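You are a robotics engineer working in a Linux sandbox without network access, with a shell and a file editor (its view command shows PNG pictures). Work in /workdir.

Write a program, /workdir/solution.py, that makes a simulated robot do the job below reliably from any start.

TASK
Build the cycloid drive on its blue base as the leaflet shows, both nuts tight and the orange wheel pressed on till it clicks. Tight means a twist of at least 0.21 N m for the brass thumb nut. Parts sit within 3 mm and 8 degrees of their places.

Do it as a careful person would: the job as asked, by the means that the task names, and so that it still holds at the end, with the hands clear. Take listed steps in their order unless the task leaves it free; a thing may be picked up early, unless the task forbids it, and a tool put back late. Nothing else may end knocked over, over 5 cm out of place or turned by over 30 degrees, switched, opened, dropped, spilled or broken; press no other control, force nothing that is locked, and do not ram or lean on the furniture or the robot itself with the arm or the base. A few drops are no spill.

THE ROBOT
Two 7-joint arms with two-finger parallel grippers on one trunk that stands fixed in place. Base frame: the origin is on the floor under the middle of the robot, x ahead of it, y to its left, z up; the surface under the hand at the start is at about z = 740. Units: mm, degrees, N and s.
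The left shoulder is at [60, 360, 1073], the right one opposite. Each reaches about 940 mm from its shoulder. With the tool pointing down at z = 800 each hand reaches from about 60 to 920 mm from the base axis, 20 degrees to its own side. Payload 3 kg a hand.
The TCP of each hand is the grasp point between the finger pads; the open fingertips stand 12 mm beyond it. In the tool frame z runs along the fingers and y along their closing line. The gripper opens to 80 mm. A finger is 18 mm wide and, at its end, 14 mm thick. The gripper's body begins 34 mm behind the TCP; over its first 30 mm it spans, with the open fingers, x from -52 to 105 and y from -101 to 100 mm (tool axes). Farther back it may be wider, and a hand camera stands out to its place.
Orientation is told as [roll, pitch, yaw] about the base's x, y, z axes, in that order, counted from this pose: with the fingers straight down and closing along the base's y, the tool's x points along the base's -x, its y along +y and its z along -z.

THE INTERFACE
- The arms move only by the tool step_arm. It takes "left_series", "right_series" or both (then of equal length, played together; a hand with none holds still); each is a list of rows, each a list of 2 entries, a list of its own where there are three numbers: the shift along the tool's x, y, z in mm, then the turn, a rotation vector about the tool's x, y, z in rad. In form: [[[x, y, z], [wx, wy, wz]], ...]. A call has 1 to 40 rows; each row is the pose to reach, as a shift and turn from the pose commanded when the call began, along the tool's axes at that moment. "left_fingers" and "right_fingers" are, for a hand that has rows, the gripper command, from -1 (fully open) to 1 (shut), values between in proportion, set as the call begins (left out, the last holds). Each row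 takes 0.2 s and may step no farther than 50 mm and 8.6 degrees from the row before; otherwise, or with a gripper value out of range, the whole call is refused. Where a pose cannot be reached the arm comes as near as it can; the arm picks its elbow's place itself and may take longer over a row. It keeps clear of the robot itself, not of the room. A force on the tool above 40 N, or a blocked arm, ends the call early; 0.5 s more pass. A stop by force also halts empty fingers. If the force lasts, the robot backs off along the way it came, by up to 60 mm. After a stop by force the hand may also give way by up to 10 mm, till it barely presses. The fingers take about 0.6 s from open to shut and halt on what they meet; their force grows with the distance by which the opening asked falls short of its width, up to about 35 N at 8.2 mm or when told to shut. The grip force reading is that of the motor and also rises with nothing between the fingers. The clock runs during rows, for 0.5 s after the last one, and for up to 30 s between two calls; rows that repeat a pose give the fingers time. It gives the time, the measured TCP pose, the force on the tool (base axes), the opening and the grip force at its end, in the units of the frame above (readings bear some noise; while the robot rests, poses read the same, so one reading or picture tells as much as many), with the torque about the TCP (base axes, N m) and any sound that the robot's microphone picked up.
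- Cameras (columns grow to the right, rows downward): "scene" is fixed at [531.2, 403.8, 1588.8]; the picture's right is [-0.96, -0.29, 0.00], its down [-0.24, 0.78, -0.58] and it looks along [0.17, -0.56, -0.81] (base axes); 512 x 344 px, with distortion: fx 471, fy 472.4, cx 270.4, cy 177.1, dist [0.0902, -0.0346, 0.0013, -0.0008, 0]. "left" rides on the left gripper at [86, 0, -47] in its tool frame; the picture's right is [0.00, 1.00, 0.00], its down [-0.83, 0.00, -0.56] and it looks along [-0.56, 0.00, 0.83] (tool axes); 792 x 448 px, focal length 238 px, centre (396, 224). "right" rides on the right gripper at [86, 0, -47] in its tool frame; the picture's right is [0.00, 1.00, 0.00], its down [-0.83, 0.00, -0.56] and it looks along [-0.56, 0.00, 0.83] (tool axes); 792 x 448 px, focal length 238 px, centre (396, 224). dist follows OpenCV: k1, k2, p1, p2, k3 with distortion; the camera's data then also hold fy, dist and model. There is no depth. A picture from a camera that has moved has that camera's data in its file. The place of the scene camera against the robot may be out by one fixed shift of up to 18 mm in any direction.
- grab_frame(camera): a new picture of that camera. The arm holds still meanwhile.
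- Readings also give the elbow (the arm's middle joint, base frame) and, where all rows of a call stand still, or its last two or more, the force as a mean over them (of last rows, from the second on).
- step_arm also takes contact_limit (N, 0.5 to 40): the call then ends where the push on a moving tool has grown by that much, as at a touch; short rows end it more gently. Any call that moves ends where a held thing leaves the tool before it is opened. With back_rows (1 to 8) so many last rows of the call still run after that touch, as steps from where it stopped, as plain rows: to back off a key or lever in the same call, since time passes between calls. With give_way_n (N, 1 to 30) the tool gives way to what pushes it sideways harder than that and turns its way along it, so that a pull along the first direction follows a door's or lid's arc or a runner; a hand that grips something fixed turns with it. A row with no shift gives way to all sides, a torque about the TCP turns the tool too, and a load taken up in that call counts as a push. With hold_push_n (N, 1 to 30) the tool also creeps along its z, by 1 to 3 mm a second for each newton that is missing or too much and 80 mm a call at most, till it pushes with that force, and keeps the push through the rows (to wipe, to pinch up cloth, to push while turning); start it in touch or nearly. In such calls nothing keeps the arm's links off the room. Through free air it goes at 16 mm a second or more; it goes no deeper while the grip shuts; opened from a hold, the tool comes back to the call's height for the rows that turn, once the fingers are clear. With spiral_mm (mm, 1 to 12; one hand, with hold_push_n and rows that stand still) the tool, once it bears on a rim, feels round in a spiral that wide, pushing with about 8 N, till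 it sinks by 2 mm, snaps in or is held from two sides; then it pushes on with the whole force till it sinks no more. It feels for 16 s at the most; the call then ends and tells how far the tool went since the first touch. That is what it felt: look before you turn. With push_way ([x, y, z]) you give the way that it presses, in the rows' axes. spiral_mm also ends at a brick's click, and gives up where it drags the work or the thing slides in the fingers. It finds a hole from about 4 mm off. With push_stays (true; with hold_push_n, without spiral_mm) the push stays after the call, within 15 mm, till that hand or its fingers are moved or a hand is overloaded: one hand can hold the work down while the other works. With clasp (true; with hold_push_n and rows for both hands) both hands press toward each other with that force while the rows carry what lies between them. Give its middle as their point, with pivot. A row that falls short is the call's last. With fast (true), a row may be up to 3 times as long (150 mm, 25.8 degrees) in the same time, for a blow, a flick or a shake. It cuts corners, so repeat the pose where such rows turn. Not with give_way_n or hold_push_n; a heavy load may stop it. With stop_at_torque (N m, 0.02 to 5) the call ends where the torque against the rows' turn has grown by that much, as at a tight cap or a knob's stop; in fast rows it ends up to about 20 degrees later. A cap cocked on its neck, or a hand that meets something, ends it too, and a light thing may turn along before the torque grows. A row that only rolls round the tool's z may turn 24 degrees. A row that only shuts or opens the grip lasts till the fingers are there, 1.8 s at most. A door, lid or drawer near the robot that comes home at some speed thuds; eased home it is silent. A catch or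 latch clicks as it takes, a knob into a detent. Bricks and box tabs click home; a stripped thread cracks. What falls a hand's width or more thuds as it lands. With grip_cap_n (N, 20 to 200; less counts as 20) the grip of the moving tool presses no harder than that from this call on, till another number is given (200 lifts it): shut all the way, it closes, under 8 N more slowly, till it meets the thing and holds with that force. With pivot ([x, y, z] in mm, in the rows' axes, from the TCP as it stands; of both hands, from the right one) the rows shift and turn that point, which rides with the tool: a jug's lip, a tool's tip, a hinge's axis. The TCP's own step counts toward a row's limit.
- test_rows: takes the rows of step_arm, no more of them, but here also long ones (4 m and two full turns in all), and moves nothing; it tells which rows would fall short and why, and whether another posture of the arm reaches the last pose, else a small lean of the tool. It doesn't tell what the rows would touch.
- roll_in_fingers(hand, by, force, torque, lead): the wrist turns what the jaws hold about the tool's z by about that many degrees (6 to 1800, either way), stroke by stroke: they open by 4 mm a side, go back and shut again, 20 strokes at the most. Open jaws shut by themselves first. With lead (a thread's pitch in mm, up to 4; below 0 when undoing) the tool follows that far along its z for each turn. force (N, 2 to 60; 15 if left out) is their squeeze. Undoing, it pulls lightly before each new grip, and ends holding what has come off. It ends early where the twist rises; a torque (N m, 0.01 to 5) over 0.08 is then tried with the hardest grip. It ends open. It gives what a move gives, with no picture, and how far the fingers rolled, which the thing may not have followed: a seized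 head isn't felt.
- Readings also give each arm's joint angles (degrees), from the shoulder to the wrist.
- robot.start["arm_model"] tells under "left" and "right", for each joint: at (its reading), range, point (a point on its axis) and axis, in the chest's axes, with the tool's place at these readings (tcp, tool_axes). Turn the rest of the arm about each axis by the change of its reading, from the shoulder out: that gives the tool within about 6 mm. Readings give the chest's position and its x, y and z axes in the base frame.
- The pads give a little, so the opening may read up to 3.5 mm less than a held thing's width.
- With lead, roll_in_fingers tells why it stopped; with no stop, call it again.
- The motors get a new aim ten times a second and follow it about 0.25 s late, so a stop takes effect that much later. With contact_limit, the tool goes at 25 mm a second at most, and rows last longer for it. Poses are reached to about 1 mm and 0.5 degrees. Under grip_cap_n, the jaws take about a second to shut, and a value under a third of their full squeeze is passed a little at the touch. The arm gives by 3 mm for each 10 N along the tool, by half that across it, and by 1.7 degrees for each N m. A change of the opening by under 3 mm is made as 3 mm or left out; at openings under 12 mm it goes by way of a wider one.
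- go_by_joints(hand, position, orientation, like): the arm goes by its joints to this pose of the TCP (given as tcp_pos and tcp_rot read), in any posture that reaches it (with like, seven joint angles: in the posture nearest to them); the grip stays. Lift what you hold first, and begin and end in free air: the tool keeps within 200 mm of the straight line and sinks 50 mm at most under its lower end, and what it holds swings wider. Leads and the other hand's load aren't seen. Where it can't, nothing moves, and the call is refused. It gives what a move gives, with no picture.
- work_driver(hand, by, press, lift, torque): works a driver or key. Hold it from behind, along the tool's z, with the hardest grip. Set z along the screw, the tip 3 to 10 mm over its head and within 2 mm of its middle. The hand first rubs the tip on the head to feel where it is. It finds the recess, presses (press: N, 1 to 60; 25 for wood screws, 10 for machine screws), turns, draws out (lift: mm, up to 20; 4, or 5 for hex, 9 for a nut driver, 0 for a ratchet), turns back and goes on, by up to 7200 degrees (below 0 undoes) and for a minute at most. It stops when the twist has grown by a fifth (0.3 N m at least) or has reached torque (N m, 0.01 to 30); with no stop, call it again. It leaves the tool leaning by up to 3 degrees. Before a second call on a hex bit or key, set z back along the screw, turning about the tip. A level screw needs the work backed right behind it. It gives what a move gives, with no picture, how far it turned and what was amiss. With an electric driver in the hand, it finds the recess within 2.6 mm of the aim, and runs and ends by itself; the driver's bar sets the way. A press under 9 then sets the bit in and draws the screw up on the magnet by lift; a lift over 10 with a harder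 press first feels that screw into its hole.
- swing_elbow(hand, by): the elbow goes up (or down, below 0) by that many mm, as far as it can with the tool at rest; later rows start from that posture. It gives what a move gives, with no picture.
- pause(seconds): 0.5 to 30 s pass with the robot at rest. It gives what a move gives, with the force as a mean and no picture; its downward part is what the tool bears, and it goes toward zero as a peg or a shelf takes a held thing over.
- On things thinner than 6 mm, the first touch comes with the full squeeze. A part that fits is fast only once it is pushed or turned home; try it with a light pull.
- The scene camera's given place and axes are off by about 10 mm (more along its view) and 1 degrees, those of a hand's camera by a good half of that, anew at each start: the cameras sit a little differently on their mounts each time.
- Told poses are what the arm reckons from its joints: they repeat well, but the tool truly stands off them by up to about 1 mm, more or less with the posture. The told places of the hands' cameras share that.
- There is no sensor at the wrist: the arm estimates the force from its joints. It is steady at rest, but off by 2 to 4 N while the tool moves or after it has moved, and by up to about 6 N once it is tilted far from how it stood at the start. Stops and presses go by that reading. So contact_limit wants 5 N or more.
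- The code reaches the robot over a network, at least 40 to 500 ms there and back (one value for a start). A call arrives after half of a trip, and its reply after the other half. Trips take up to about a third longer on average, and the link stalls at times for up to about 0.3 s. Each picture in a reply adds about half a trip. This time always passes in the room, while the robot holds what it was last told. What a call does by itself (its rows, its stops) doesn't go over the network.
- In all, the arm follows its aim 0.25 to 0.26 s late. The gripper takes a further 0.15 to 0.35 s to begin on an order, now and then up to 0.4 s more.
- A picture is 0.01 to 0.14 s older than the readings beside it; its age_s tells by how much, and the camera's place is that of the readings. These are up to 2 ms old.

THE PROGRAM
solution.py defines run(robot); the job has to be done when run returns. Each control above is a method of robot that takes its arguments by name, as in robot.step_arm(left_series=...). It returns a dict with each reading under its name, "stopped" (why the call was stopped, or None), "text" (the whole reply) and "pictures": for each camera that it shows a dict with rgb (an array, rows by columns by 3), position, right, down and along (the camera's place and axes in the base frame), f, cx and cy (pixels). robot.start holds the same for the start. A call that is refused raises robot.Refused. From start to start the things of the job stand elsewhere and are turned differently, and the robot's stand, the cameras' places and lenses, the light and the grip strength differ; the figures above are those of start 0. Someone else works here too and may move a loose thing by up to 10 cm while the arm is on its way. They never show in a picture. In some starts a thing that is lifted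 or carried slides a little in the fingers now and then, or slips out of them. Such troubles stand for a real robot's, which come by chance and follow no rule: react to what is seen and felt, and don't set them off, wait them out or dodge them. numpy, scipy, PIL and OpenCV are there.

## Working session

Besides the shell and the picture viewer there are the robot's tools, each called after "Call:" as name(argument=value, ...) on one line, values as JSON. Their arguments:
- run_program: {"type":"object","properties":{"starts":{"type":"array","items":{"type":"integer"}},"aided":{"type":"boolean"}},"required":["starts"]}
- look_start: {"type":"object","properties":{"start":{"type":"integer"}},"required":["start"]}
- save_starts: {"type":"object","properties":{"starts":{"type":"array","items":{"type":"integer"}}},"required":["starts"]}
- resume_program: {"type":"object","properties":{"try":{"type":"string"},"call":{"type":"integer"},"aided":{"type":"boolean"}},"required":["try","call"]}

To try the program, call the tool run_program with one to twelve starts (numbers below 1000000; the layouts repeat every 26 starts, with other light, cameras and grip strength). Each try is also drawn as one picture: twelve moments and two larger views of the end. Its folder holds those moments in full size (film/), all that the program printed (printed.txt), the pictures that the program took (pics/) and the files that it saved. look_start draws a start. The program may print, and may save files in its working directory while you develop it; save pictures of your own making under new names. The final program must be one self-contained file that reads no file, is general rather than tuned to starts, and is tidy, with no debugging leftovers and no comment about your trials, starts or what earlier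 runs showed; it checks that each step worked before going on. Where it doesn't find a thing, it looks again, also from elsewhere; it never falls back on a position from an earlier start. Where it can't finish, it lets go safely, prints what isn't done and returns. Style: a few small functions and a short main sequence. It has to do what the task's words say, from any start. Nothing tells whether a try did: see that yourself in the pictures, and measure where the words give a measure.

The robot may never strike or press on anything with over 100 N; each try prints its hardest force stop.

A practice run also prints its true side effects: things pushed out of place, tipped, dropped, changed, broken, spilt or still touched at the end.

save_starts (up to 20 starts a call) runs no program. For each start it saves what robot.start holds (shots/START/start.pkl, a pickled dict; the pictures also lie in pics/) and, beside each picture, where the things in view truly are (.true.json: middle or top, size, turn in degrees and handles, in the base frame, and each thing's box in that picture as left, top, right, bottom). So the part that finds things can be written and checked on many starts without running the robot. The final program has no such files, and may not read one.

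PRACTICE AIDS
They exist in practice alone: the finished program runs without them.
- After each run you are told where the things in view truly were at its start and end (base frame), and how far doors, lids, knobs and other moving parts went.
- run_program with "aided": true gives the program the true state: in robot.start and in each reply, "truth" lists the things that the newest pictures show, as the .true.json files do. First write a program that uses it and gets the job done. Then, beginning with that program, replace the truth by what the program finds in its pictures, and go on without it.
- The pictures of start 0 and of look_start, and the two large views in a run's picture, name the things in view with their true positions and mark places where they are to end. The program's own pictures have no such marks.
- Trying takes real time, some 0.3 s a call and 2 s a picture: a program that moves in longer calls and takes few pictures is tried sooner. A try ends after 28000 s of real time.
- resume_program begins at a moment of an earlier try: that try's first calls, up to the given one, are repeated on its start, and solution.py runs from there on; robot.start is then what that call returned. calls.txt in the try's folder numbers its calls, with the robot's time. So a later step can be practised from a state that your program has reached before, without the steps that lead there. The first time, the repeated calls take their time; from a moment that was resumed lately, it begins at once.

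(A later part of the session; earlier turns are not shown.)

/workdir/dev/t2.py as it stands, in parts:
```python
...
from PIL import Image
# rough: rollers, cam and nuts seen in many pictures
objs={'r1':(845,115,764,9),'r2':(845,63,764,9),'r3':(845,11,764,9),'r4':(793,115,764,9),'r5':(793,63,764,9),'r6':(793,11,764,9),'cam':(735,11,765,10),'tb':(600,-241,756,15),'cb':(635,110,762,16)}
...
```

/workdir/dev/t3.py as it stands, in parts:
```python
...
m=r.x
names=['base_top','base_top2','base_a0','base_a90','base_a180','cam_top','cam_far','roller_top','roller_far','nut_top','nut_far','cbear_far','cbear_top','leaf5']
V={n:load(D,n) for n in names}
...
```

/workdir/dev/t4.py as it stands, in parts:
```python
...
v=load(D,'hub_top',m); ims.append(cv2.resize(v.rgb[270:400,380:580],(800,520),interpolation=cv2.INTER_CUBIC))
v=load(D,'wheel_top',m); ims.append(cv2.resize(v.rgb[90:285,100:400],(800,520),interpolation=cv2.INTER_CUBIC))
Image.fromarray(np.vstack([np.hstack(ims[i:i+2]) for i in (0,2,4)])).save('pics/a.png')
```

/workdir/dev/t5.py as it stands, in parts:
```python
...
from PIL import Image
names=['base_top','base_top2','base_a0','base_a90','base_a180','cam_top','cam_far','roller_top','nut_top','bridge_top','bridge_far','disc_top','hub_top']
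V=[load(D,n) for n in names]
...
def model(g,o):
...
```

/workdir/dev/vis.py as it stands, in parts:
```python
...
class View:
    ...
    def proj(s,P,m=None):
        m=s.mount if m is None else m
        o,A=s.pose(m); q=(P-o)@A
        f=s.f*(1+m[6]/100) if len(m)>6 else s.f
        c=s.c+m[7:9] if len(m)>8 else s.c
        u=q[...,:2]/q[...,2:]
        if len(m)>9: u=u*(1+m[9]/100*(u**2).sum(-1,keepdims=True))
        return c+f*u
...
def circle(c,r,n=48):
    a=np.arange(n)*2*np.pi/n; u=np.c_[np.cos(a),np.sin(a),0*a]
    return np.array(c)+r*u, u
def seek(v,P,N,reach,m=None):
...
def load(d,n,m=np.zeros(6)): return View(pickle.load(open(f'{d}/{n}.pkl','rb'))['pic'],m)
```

View /workdir/pics/a.png

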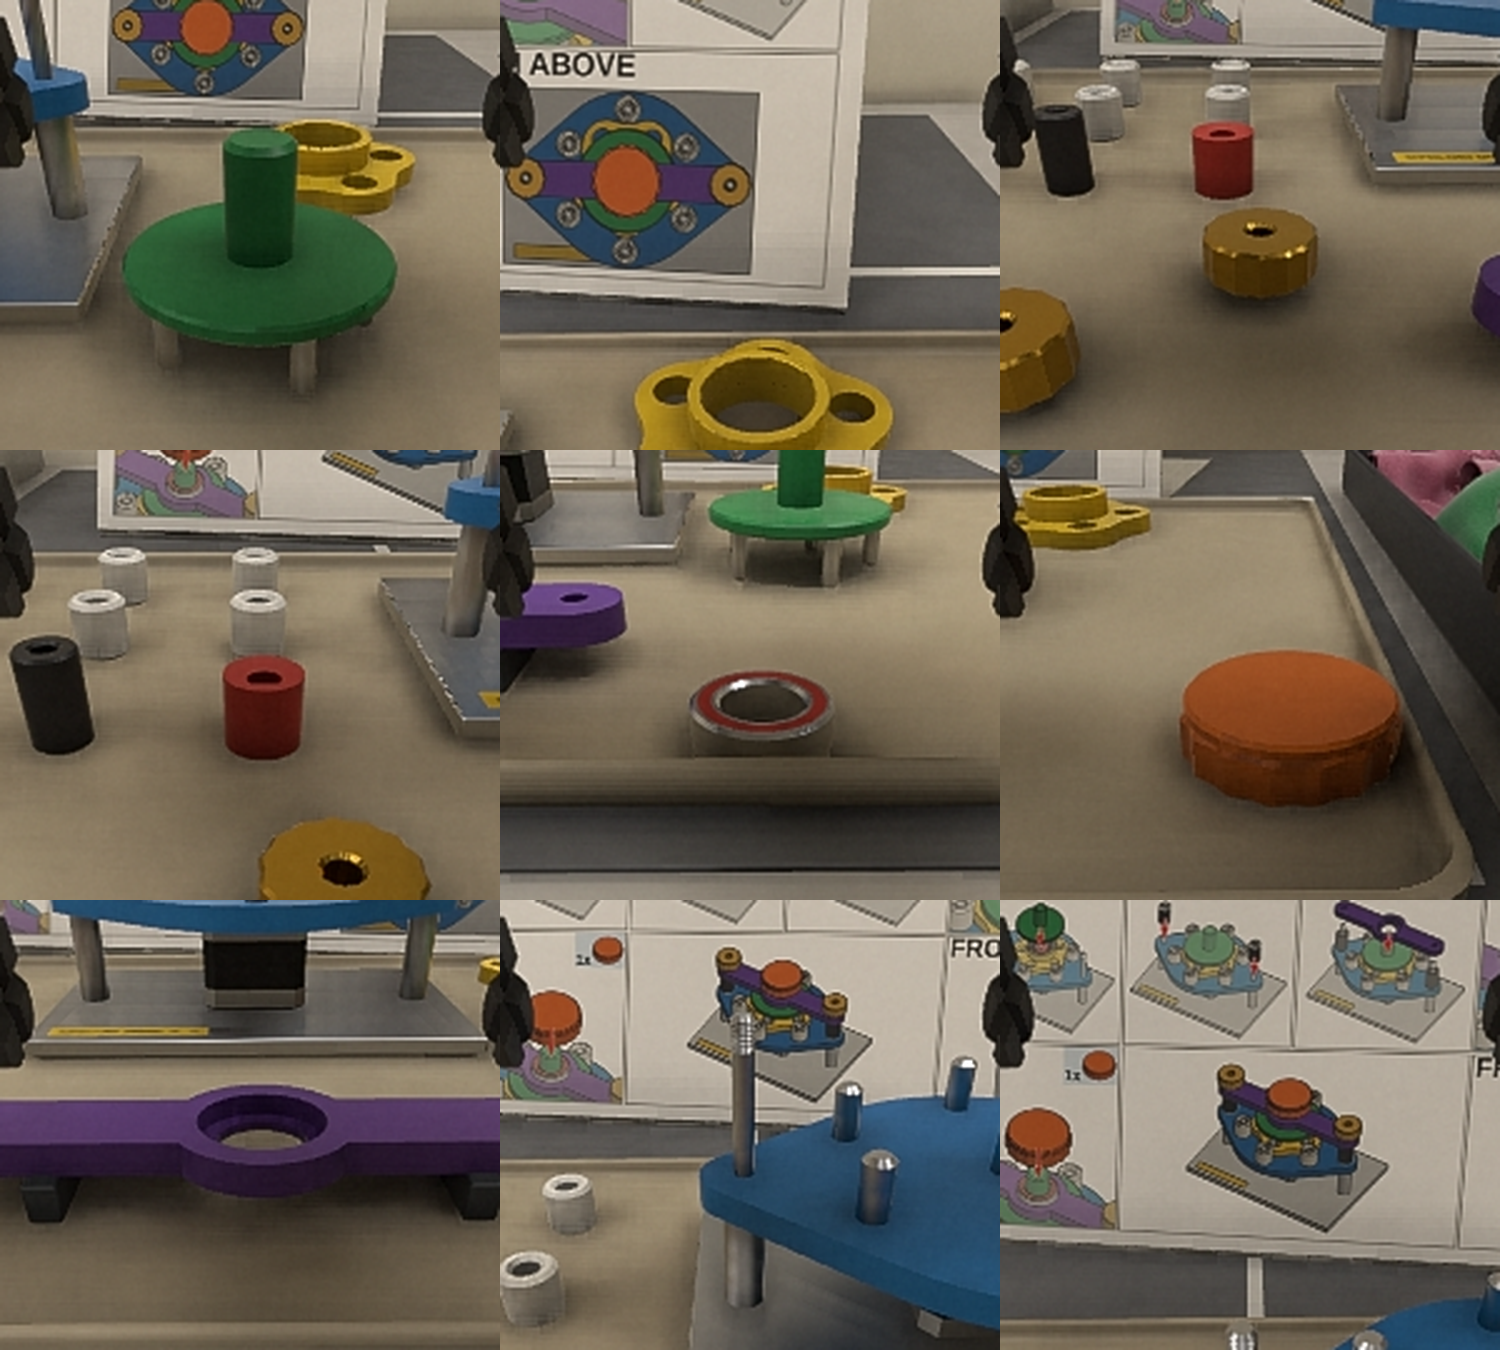

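```bash
cd /workdir; cat > dev/t6.py <<'E'
import sys; sys.path.insert(0,'dev')
from vis import *
np.set_printoptions(precision=2,suppress=True,linewidth=200)
from PIL import Image
names=[('runs/004_start0',n) for n in ['base_top2','base_a0','base_a90','base_a180','cam_top']]+[('runs/005_start0',f'b{i}') for i in range(14)]
V=[load(*n) for n in names]
G=dict(bx=790,by=-125,yaw=0,zt=796,th=8,R1=57,R2=12,L=70,Rp=46,zp=810.5,rp=4,zr=762.5,rr=9,zs=814)
keys=list(G)
exec(open('dev/t5.py').read().split('keys=list(G)')[1].split('x=np.r_')[0])
def blue(v):
    u=View.__new__(View); u.__dict__=dict(v.__dict__); i=v.img; b=(i[...,2]-i[...,0])/(i.sum(2)+30)*200; u.img=np.dstack([b,b,b]); return u
B=[blue(v) for v in V]
x=np.array([G[k] for k in keys],float); m=np.array([0.8,-0.6,-6.5,0.1,-0.3,0.3]); dm=np.zeros((len(V),6))
for it,reach in enumerate((5,5,4,4,3,3,2,2,1.5,1.5,1.5,1.5)):
    n=len(x)+6+6*len(V); H=np.zeros((n,n)); b=np.zeros(n); res=[]
    for i,(v,d) in enumerate(zip(V,dm)):
        g=dict(zip(keys,x)); P,N=model(g,v.o); q,nn,w=seek(v,P,N,reach,m+d); k=len(P)-72; q[:k],nn[:k],w[:k]=seek(B[i],P[:k],N[:k],reach,m+d)
        w*=~((q[:,1]>295)&(abs(q[:,0]-396)>85))
        far=((P[:,:2]-v.o[:2])*N[:,:2]).sum(1)/np.linalg.norm(P-v.o,axis=1)
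        w[len(P)-72-81:]*=far[len(P)-72-81:]<0.45
        f=lambda x,m:((v.proj(model(dict(zip(keys,x)),v.o)[0],m)-q)*nn).sum(1)
        r=f(x,m+d); J=np.zeros((len(r),n))
        for j in range(len(x)): e=np.zeros(len(x)); e[j]=1e-4; J[:,j]=np.clip((f(x+e,m+d)-r)/1e-4,-20,20)
        for j in range(6): e=np.zeros(6); e[j]=1e-4; J[:,len(x)+j]=J[:,len(x)+6+6*i+j]=(f(x,m+d+e)-r)/1e-4
        W=w/(1+(r/(0.2*reach))**2); H+=J.T@(J*W[:,None]); b+=J.T@(W*r); res+=list(abs(r[w>0.5]))
    pw=np.tile(1/np.array([.5,.5,.5,.1,.1,.1])**2,len(V))*(0.1 if it>3 else 5); k=len(x)+6
    H[k:,k:]+=np.diag(pw); b[k:]+=pw*dm.ravel()
    s=-np.linalg.solve(H+1e-6*np.eye(n),b); x+=s[:len(x)]; m+=s[len(x):k]; dm+=s[k:].reshape(-1,6)
    print({k:round(float(v),2) for k,v in zip(keys,x)},m,round(np.median(res),3))
g=dict(zip(keys,x))
for nme,v,d in zip(names,V,dm): print(nme[1],d,'world',v.A@d[:3],v.A@d[3:])
pickle.dump((names,g,m,dm),open('dev/ba0.pkl','wb'))
ims=[]
for i in (0,1,8,9):
    v,d=V[i],dm[i]
    im=cv2.resize(v.rgb,None,fx=2.5,fy=2.5,interpolation=cv2.INTER_CUBIC)
    for p in v.proj(model(g,v.o)[0],m+d): cv2.circle(im,tuple(np.round((p+.5)*2.5-.5).astype(int).tolist()),1,(255,0,0),-1)
    ims.append(im[170:850,590:1390])
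Image.fromarray(np.vstack([np.hstack(ims[i:i+2]) for i in (0,2)])).save('pics/a.png')
E
time python3 dev/t6.py
```

```text
{'bx': 789.72, 'by': -125.88, 'yaw': -0.06, 'zt': 795.18, 'th': 8.16, 'R1': 56.9, 'R2': 12.1, 'L': 69.98, 'Rp': 46.16, 'zp': 809.62, 'rp': 4.03, 'zr': 762.17, 'rr': 8.71, 'zs': 815.17} [ 2.15  0.   -6.41  0.26 -0.47  0.29] 1.388
{'bx': 789.45, 'by': -126.49, 'yaw': -0.12, 'zt': 795.0, 'th': 8.19, 'R1': 56.95, 'R2': 12.18, 'L': 69.98, 'Rp': 46.27, 'zp': 809.26, 'rp': 4.11, 'zr': 762.26, 'rr': 8.53, 'zs': 816.03} [ 2.99  0.36 -6.56  0.31 -0.58  0.31] 0.83
{'bx': 789.3, 'by': -126.66, 'yaw': -0.18, 'zt': 795.03, 'th': 8.09, 'R1': 56.94, 'R2': 12.23, 'L': 69.9, 'Rp': 46.28, 'zp': 809.2, 'rp': 4.14, 'zr': 762.24, 'rr': 8.46, 'zs': 816.97} [ 3.28  0.48 -6.6   0.31 -0.61  0.34] 0.489
{'bx': 789.24, 'by': -126.73, 'yaw': -0.21, 'zt': 795.05, 'th': 8.03, 'R1': 56.95, 'R2': 12.24, 'L': 69.89, 'Rp': 46.28, 'zp': 809.2, 'rp': 4.15, 'zr': 762.19, 'rr': 8.4, 'zs': 817.18} [ 3.3   0.43 -6.65  0.28 -0.6   0.37] 0.378
{'bx': 789.5, 'by': -126.4, 'yaw': -0.18, 'zt': 794.74, 'th': 8.05, 'R1': 56.89, 'R2': 12.19, 'L': 69.82, 'Rp': 46.24, 'zp': 808.81, 'rp': 4.15, 'zr': 762.28, 'rr': 8.41, 'zs': 816.81} [ 3.11  0.03 -6.22  0.19 -0.56  0.36] 0.333
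{'bx': 789.67, 'by': -126.18, 'yaw': -0.15, 'zt': 794.5, 'th': 8.04, 'R1': 56.86, 'R2': 12.15, 'L': 69.84, 'Rp': 46.22, 'zp': 808.55, 'rp': 4.15, 'zr': 762.12, 'rr': 8.45, 'zs': 816.56} [ 3.02 -0.18 -5.94  0.17 -0.54  0.35] 0.274
{'bx': 789.73, 'by': -126.08, 'yaw': -0.14, 'zt': 794.39, 'th': 7.99, 'R1': 56.85, 'R2': 12.13, 'L': 69.84, 'Rp': 46.21, 'zp': 808.43, 'rp': 4.15, 'zr': 761.88, 'rr': 8.49, 'zs': 816.42} [ 2.98 -0.3  -5.77  0.14 -0.53  0.34] 0.254
{'bx': 789.8, 'by': -125.97, 'yaw': -0.13, 'zt': 794.31, 'th': 7.99, 'R1': 56.82, 'R2': 12.1, 'L': 69.83, 'Rp': 46.19, 'zp': 808.34, 'rp': 4.15, 'zr': 761.61, 'rr': 8.53, 'zs': 816.32} [ 2.92 -0.39 -5.6   0.13 -0.51  0.33] 0.249
{'bx': 789.79, 'by': -125.98, 'yaw': -0.13, 'zt': 794.33, 'th': 7.94, 'R1': 56.83, 'R2': 12.08, 'L': 69.87, 'Rp': 46.2, 'zp': 808.36, 'rp': 4.16, 'zr': 761.41, 'rr': 8.58, 'zs': 816.32} [ 2.88 -0.42 -5.64  0.11 -0.5   0.33] 0.233
{'bx': 789.81, 'by': -125.9, 'yaw': -0.12, 'zt': 794.34, 'th': 7.92, 'R1': 56.81, 'R2': 12.05, 'L': 69.89, 'Rp': 46.19, 'zp': 808.36, 'rp': 4.16, 'zr': 761.21, 'rr': 8.64, 'zs': 816.31} [ 2.79 -0.44 -5.6   0.1  -0.47  0.33] 0.227
{'bx': 789.85, 'by': -125.77, 'yaw': -0.1, 'zt': 794.29, 'th': 7.89, 'R1': 56.78, 'R2': 12.01, 'L': 69.88, 'Rp': 46.16, 'zp': 808.31, 'rp': 4.16, 'zr': 761.01, 'rr': 8.7, 'zs': 816.25} [ 2.68 -0.47 -5.45  0.1  -0.44  0.33] 0.216
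{'bx': 789.86, 'by': -125.67, 'yaw': -0.09, 'zt': 794.26, 'th': 7.86, 'R1': 56.76, 'R2': 12.0, 'L': 69.88, 'Rp': 46.14, 'zp': 808.28, 'rp': 4.16, 'zr': 760.9, 'rr': 8.75, 'zs': 816.21} [ 2.6  -0.47 -5.36  0.1  -0.42  0.33] 0.208
base_top2 [-0.54  0.05  0.51  0.04 -0.05  0.04] world [-0.05  0.54 -0.51] [ 0.05 -0.04 -0.04]
base_a0 [ 1.89  0.25  0.16  0.05 -0.15  0.03] world [ 0.3   1.89 -0.  ] [-0.11  0.05 -0.11]
base_a90 [-0.41  0.55  1.13 -0.13  0.05 -0.03] world [ 0.41  1.09 -0.63] [0.13 0.03 0.05]
base_a180 [-0.91 -0.55 -0.51  0.06  0.03 -0.16] world [0.75 0.91 0.11] [ 0.07 -0.06  0.15]
cam_top [-0.92  0.02  0.03  0.11 -0.26 -0.  ] world [-0.03  0.92 -0.02] [ 0.26 -0.11 -0.  ]
b0 [ 0.23 -1.   -0.4   0.1   0.19 -0.07] world [ 0.23  1.06 -0.23] [ 0.1  -0.12  0.16]
b1 [ 0.97 -0.36  0.1   0.05  0.14  0.04] world [ 0.52  0.86 -0.29] [ 0.13 -0.06  0.04]
b2 [ 0.76  0.61 -0.38 -0.11  0.25  0.05] world [0.29 0.76 0.66] [ 0.23 -0.11  0.1 ]
b3 [ 0.8  -0.46  0.39 -0.11  0.17  0.16] world [ 0.04  0.8  -0.6 ] [ 0.23 -0.11  0.04]
b4 [ 1.16 -0.33  0.23 -0.03  0.07  0.08] world [-0.    1.16 -0.4 ] [ 0.11 -0.04  0.01]
b5 [-0.26  0.44  0.05 -0.05  0.06  0.21] world [0.46 0.09 0.21] [ 0.15  0.08 -0.15]
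b6 [-1.22  1.22  0.26 -0.15 -0.02 -0.13] world [1.22 1.16 0.47] [ 0.15 -0.09  0.1 ]
b7 [-0.55  0.7   0.48 -0.09  0.07 -0.02] world [ 0.56  0.84 -0.01] [0.09 0.04 0.06]
b8 [-0.8  -0.05  0.12 -0.11 -0.01 -0.13] world [ 0.54  0.59 -0.13] [0.14 0.02 0.1 ]
b9 [-0.2  -0.41 -0.73  0.03 -0.13 -0.05] world [0.75 0.2  0.37] [ 0.13 -0.03 -0.03]
b10 [-0.56  0.02 -0.08  0.11 -0.11 -0.01] world [0.   0.56 0.08] [ 0.11 -0.11 -0.02]
b11 [-0.41 -0.06 -0.18  0.05 -0.16 -0.02] world [0.06 0.41 0.18] [ 0.16 -0.05  0.01]
b12 [ 0.61 -0.15 -0.3   0.04 -0.12  0.09] world [ 0.15 -0.61  0.3 ] [ 0.12 -0.04 -0.09]
b13 [ 0.36 -0.48 -0.86  0.13 -0.01 -0.08] world [0.88 0.37 0.44] [ 0.13 -0.05  0.06]
real	0m4.492s
user	0m7.018s
sys	0m0.311s
```

```bash
cd /workdir; sed -i 's/        w\[len(P)-72-81:\]\*=far\[len(P)-72-81:\]<0.45/        w[len(P)-72-81:]*=far[len(P)-72-81:]<0.45; w[-72:]=0/' dev/t6.py; sed -i 's/(5,5,4,4,3,3,2,2,1.5,1.5,1.5,1.5)/(5,5,4,4,3,3,3,3,2,2,2,2,2,1.5,1.5,1.5,1.5,1.5,1.5)/' dev/t6.py; python3 dev/t6.py | tail -22
```

```text
{'bx': 789.16, 'by': -126.42, 'yaw': -0.3, 'zt': 795.28, 'th': 8.05, 'R1': 56.59, 'R2': 11.89, 'L': 69.77, 'Rp': 46.03, 'zp': 809.21, 'rp': 4.15, 'zr': 762.5, 'rr': 9.0, 'zs': 817.09} [ 2.87 -0.19 -5.82  0.04 -0.45  0.53] 0.168
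{'bx': 789.16, 'by': -126.42, 'yaw': -0.3, 'zt': 795.27, 'th': 8.03, 'R1': 56.59, 'R2': 11.89, 'L': 69.77, 'Rp': 46.03, 'zp': 809.2, 'rp': 4.15, 'zr': 762.5, 'rr': 9.0, 'zs': 817.09} [ 2.87 -0.19 -5.82  0.04 -0.45  0.53] 0.168
{'bx': 789.16, 'by': -126.42, 'yaw': -0.3, 'zt': 795.27, 'th': 8.01, 'R1': 56.59, 'R2': 11.89, 'L': 69.77, 'Rp': 46.03, 'zp': 809.2, 'rp': 4.15, 'zr': 762.5, 'rr': 9.0, 'zs': 817.09} [ 2.88 -0.19 -5.83  0.04 -0.46  0.53] 0.168
base_top2 [-0.24  0.25  0.41  0.02  0.04  0.06] world [-0.25  0.24 -0.41] [-0.04 -0.02 -0.06]
base_a0 [ 0.27 -0.11 -0.38  0.07  0.13  0.03] world [-0.3   0.27  0.25] [0.13 0.07 0.04]
base_a90 [ 0.23  0.03  0.82 -0.13  0.   -0.  ] world [-0.23  0.49 -0.67] [ 0.13 -0.    0.  ]
base_a180 [-0.09  0.1  -0.06  0.06 -0.06 -0.11] world [-0.05  0.09  0.11] [ 0.11 -0.06  0.06]
cam_top [-0.44 -0.49  0.14  0.12 -0.11  0.09] world [ 0.49  0.44 -0.14] [ 0.11 -0.12 -0.09]
b0 [-0.42 -0.36  0.17  0.09  0.11 -0.08] world [-0.42  0.2  -0.34] [ 0.09 -0.05  0.13]
b1 [-0.09 -0.12  0.2   0.08  0.09  0.01] world [-0.05 -0.08 -0.23] [ 0.11 -0.    0.04]
b2 [-0.1   0.38 -0.52 -0.07  0.15  0.03] world [ 0.02 -0.1   0.64] [ 0.14 -0.07  0.06]
b3 [-0.13 -0.43  0.24 -0.09  0.04  0.1 ] world [-0.05 -0.13 -0.49] [ 0.11 -0.09 -0.03]
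b4 [ 0.29 -0.22 -0.05 -0.    0.03 -0.06] world [-0.17  0.29 -0.15] [-0.03  0.    0.06]
b5 [-0.55 -0.3  -0.43 -0.05  0.04  0.2 ] world [ 0.05 -0.74  0.19] [ 0.14  0.07 -0.14]
b6 [-0.63  0.69 -0.   -0.14 -0.06 -0.08] world [0.62 0.57 0.39] [ 0.14 -0.1   0.03]
b7 [-0.02  0.28  0.23 -0.1   0.01 -0.01] world [ 0.03  0.36 -0.03] [ 0.1  -0.    0.02]
b8 [-0.01 -0.1   0.15 -0.11 -0.02 -0.12] world [ 0.01  0.   -0.18] [0.14 0.02 0.09]
b9 [ 0.61  0.   -0.39  0.01 -0.18 -0.06] world [ 0.21 -0.61  0.32] [ 0.18 -0.01 -0.05]
b10 [ 0.17  0.25  0.06  0.09 -0.12  0.01] world [-0.25 -0.17  0.01] [ 0.11 -0.09 -0.04]
b11 [-0.   -0.09 -0.08  0.04 -0.06 -0.  ] world [0.09 0.   0.08] [ 0.06 -0.04 -0.  ]
b12 [ 0.75 -0.07 -0.28 -0.01  0.02  0.09] world [ 0.07 -0.75  0.28] [-0.02  0.01 -0.09]
b13 [ 0.42  0.32 -0.23  0.12 -0.06 -0.09] world [ 0.21 -0.39  0.37] [ 0.16 -0.01  0.04]
```

View /workdir/pics/a.png

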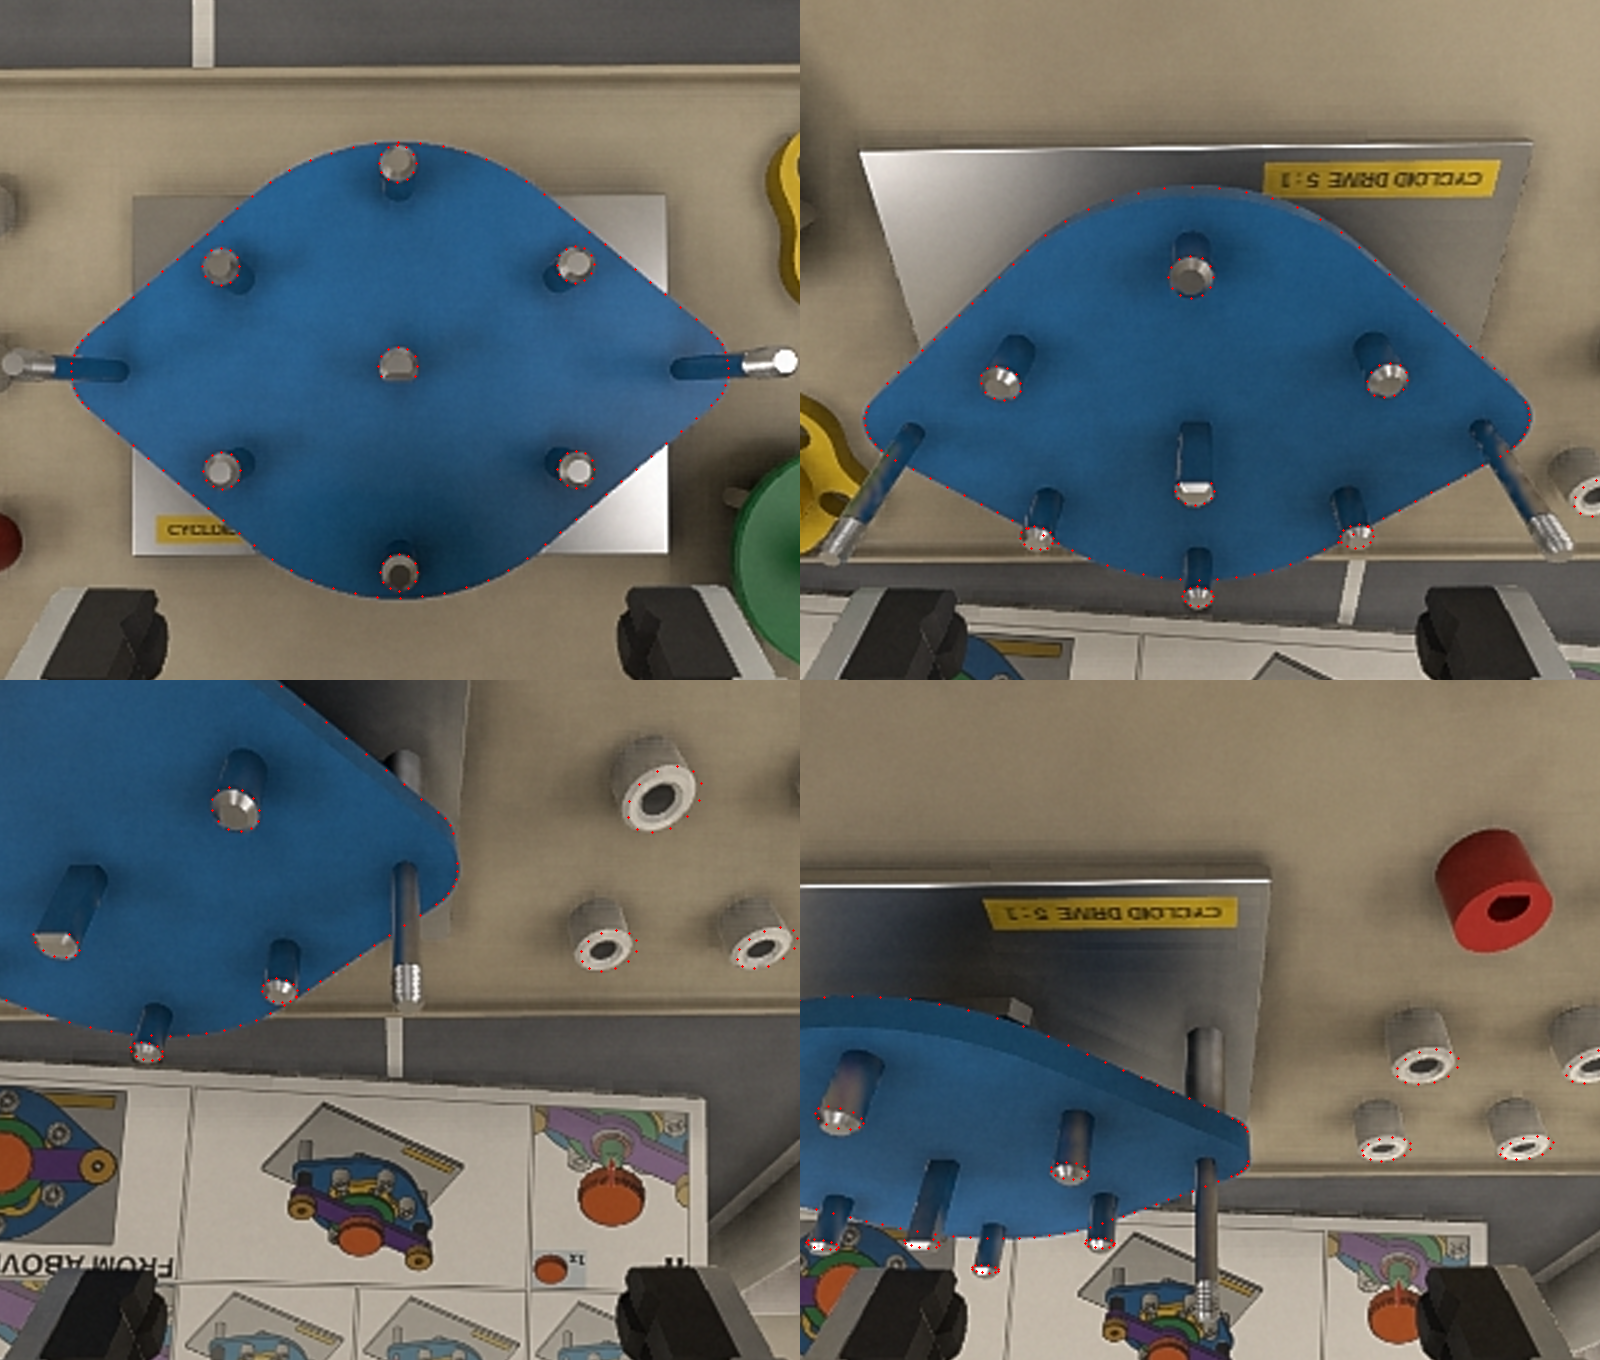

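```bash
cd /workdir; cat > dev/t7.py <<'E'
import sys; sys.path.insert(0,'dev')
from vis import *
np.set_printoptions(precision=2,suppress=True,linewidth=200)
from PIL import Image
m=np.array([2.88,-0.19,-5.83,0.1,-0.46,0.53])
A='runs/004_start0';B='runs/005_start0'
def fitc(v,c,r,z,reach=(5,3,2,1.5)):
    x=np.array([c[0],c[1],r],float)
    for re in reach:
        P,N=circle((x[0],x[1],z),x[2]); q,n,w=seek(v,P,N,re)
        x=least_squares(lambda x:((v.proj(circle((x[0],x[1],z),x[2])[0])-q)*n).sum(1)*w,x,loss='cauchy',f_scale=.4).x
    return x
ims=[]
for n,c,r,z in [('cam_top',(735,10),10,764.5),('roller_top',(793,10),9,762),('nut_top',(670,-1),14,759),('cbear_top',(635,109),16,761),('tbear_top',(600,-242),15,755),('wheel_top',(634,-385),23,759),('bridge_top',(639,-126),15,763.5),('disc_top',(841,-286),20,763.5)]:
    v=load(A,n,m); x=fitc(v,c,r,z); print(n,x)
    rr=np.arange(1,x[2]*1.5+2,0.1); pr=np.array([np.median([map_coordinates(v.img[...,k],v.proj(circle((x[0],x[1],z),q,90)[0])[:,::-1].T,order=1) for k in range(3)],1) for q in rr])
    g=np.linalg.norm(pr[4:]-pr[:-4],axis=1); print('   edges',[(round(rr[i+2],1),int(g[i])) for i in range(1,len(g)-1) if g[i]>g[i-1] and g[i]>=g[i+1] and g[i]>5])
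    if n=='cam_top': print('  hole',fitc(v,(x[0]-3,x[1]),4,z,(2,1.5,1.5))-[x[0],x[1],0])
    if n=='bridge_top':
        for s in (1,-1): print('  hole',fitc(v,(x[0],x[1]+70*s),3.3,z,(3,1.5,1.5))-[x[0],x[1],0])
    if n=='disc_top':
        zt=753.5
        for k in range(5):
            a=np.radians(-8+72*k); h=fitc(v,(x[0]+27.5*np.cos(a),x[1]+27.5*np.sin(a)),6.5,zt,(4,2,1.5)); d=h[:2]-x[:2]; print('  hole',np.hypot(*d),np.degrees(np.arctan2(d[1],d[0])),h[2])
# side views with a height scale on the axis and at the rim
for n,c,r,H in [('s_hub',(733.3,-259.3),(8.5,34),52),('s_nut',(669.4,-1.2),(14,),18),('s_cam',(734.3,9.8),(10,),22),('s_tb',(599.4,-242),(15,),12),('s_wheel',(633.5,-386),(23,),20),('s_bridge',(639.3,-126.2),(21.5,),20)]:
    v=load(B,n,m); S=6; p=v.proj(np.array([*c,746+H/2])); x0,y0=int(p[0]-44),int(p[1]-44)
    if n=='s_hub': S=4; x0,y0=int(p[0]-66),int(p[1]-76)
    im=cv2.resize(v.rgb[y0:y0+528//S,x0:x0+528//S],None,fx=S,fy=S,interpolation=cv2.INTER_CUBIC)[::-1,::-1].copy()
    for q in r:
        for h in range(0,H+1,1):
            p=527-((v.proj(np.array([c[0]-q,c[1],745.5+h]))-[x0,y0]+.5)*S-.5); p=np.round(p).astype(int)
            cv2.line(im,(p[0]-(8 if h%5==0 else 3),p[1]),(p[0]+3,p[1]),(255,255,255),1)
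            if h%5==0: cv2.putText(im,str(h),(p[0]+5,p[1]+4),0,0.4,(255,255,0))
    ims.append(im)
Image.fromarray(np.vstack([np.hstack(ims[i:i+3]) for i in (0,3)])).save('pics/a.png')
E
python3 dev/t7.py | sed 's/np.float64//g'
```

```text
cam_top [734.51   8.89   9.92]
   edges [((1.3), 17), ((2.4), 31), ((9.8), 20)]
  hole [-3.31  0.08  3.86]
roller_top [792.58   8.87   9.07]
   edges [((4.1), 85), ((5.8), 28), ((7.4), 15), ((9.1), 48)]
nut_top [669.63  -1.67  13.29]
   edges [((1.6), 5), ((2.9), 29), ((3.5), 36), ((3.9), 32), ((4.7), 12), ((12.9), 34), ((13.4), 7), ((13.9), 19)]
cbear_top [634.74 108.08  14.2 ]
   edges [((9.3), 15), ((10.6), 40), ((11.0), 44), ((12.2), 80), ((14.2), 82), ((15.2), 41), ((15.6), 27), ((17.9), 5), ((18.2), 5), ((18.7), 5)]
tbear_top [ 598.28 -242.68   13.84]
   edges [((7.8), 6), ((8.1), 6), ((8.9), 41), ((9.5), 55), ((10.1), 34), ((10.7), 53), ((12.1), 6), ((13.2), 61), ((13.8), 46), ((14.5), 38), ((15.5), 6), ((16.3), 5), ((18.0), 7), ((18.2), 8)]
wheel_top [ 633.91 -383.41   22.71]
   edges [((22.2), 21), ((22.4), 21), ((22.7), 20), ((23.5), 16), ((24.2), 6), ((25.0), 5)]
bridge_top [ 639.15 -127.02   15.36]
   edges [((10.1), 7), ((10.6), 6), ((15.4), 32), ((21.7), 8), ((22.2), 7), ((22.6), 7)]
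  hole [ 0.32 69.96  3.35]
  hole [ -0.28 -69.86   3.36]
disc_top [ 841.85 -285.62   19.85]
   edges [((15.0), 11), ((16.5), 37), ((19.8), 28), ((31.0), 5), ((31.3), 5)]
  hole 28.376568498937598 -9.45585012000778 6.93140572757587
  hole 28.4297497052418 62.4334865109947 6.874716278611598
  hole 28.353646888493152 134.50612557636254 6.902009547712254
  hole 28.30273511328058 -153.43761465371665 6.877963733713984
  hole 28.397859994611817 -81.3292754431133 6.8813176238905305
```

View /workdir/pics/a.png

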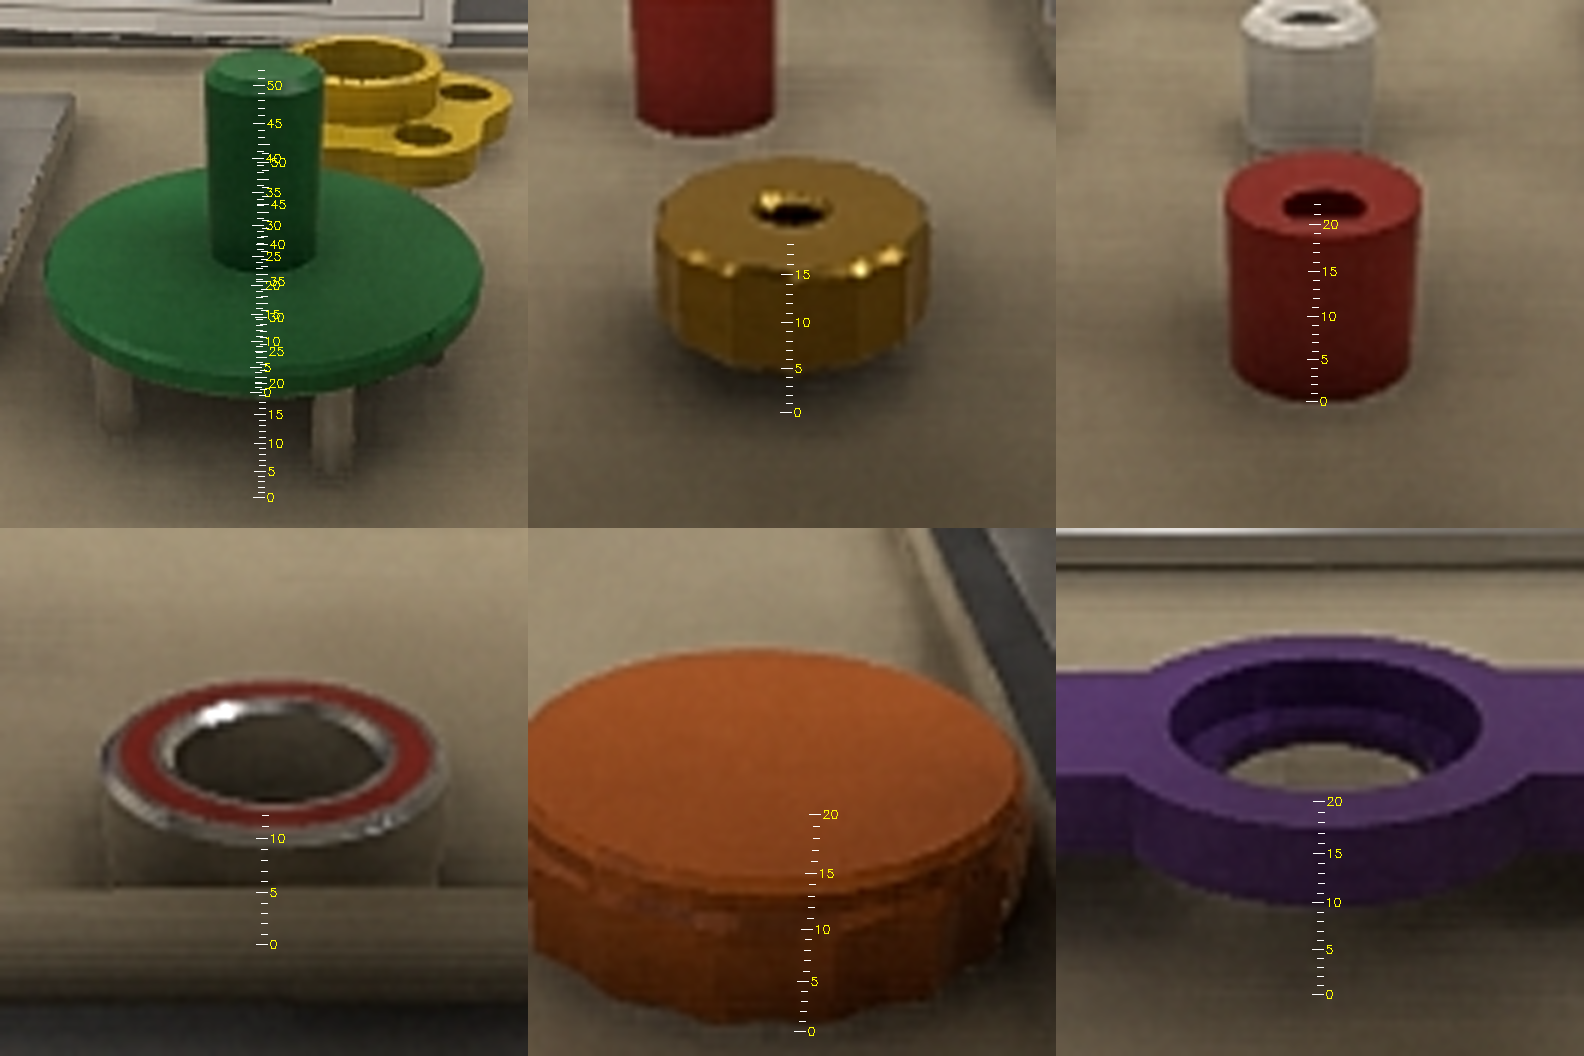

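```bash
cd /workdir; cat > dev/t8.py <<'E'
import sys; sys.path.insert(0,'dev')
from vis import *
from PIL import Image
A='runs/004_start0'
ims=[]
for n,x0 in (('nut_far',480),('own20',400)):
    v=load(A,n); S=6; y0=290
    im=cv2.resize(v.rgb[y0:448,x0:x0+(150 if n!='own20' else 110)],None,fx=S,fy=S,interpolation=cv2.INTER_CUBIC)
    im=(255*(im/255.)**0.6).astype(np.uint8)
    for u in range(x0,x0+150,10): cv2.line(im,(int((u-x0+.5)*S),0),(int((u-x0+.5)*S),8),(255,0,0)); cv2.putText(im,str(u),(int((u-x0+.5)*S)-10,20),0,0.35,(255,0,0))
    for u in range(y0,448,10): cv2.line(im,(0,int((u-y0+.5)*S)),(8,int((u-y0+.5)*S)),(255,0,0)); cv2.putText(im,str(u),(10,int((u-y0+.5)*S)+4),0,0.35,(255,0,0))
    ims.append(im)
Image.fromarray(np.hstack(ims)).save('pics/a.png')
import json
ims=[]
for i in range(12):
    s=pickle.load(open(f'shots/{i}/start.pkl','rb'))
    for c in ('left','right'): ims.append(s['pictures'][c]['rgb'][280:448,200:592])
Image.fromarray(np.vstack([np.hstack(ims[i:i+4]) for i in range(0,24,4)])).save('pics/b.png')
E
python3 dev/t8.py
```

```text
(no output)
```

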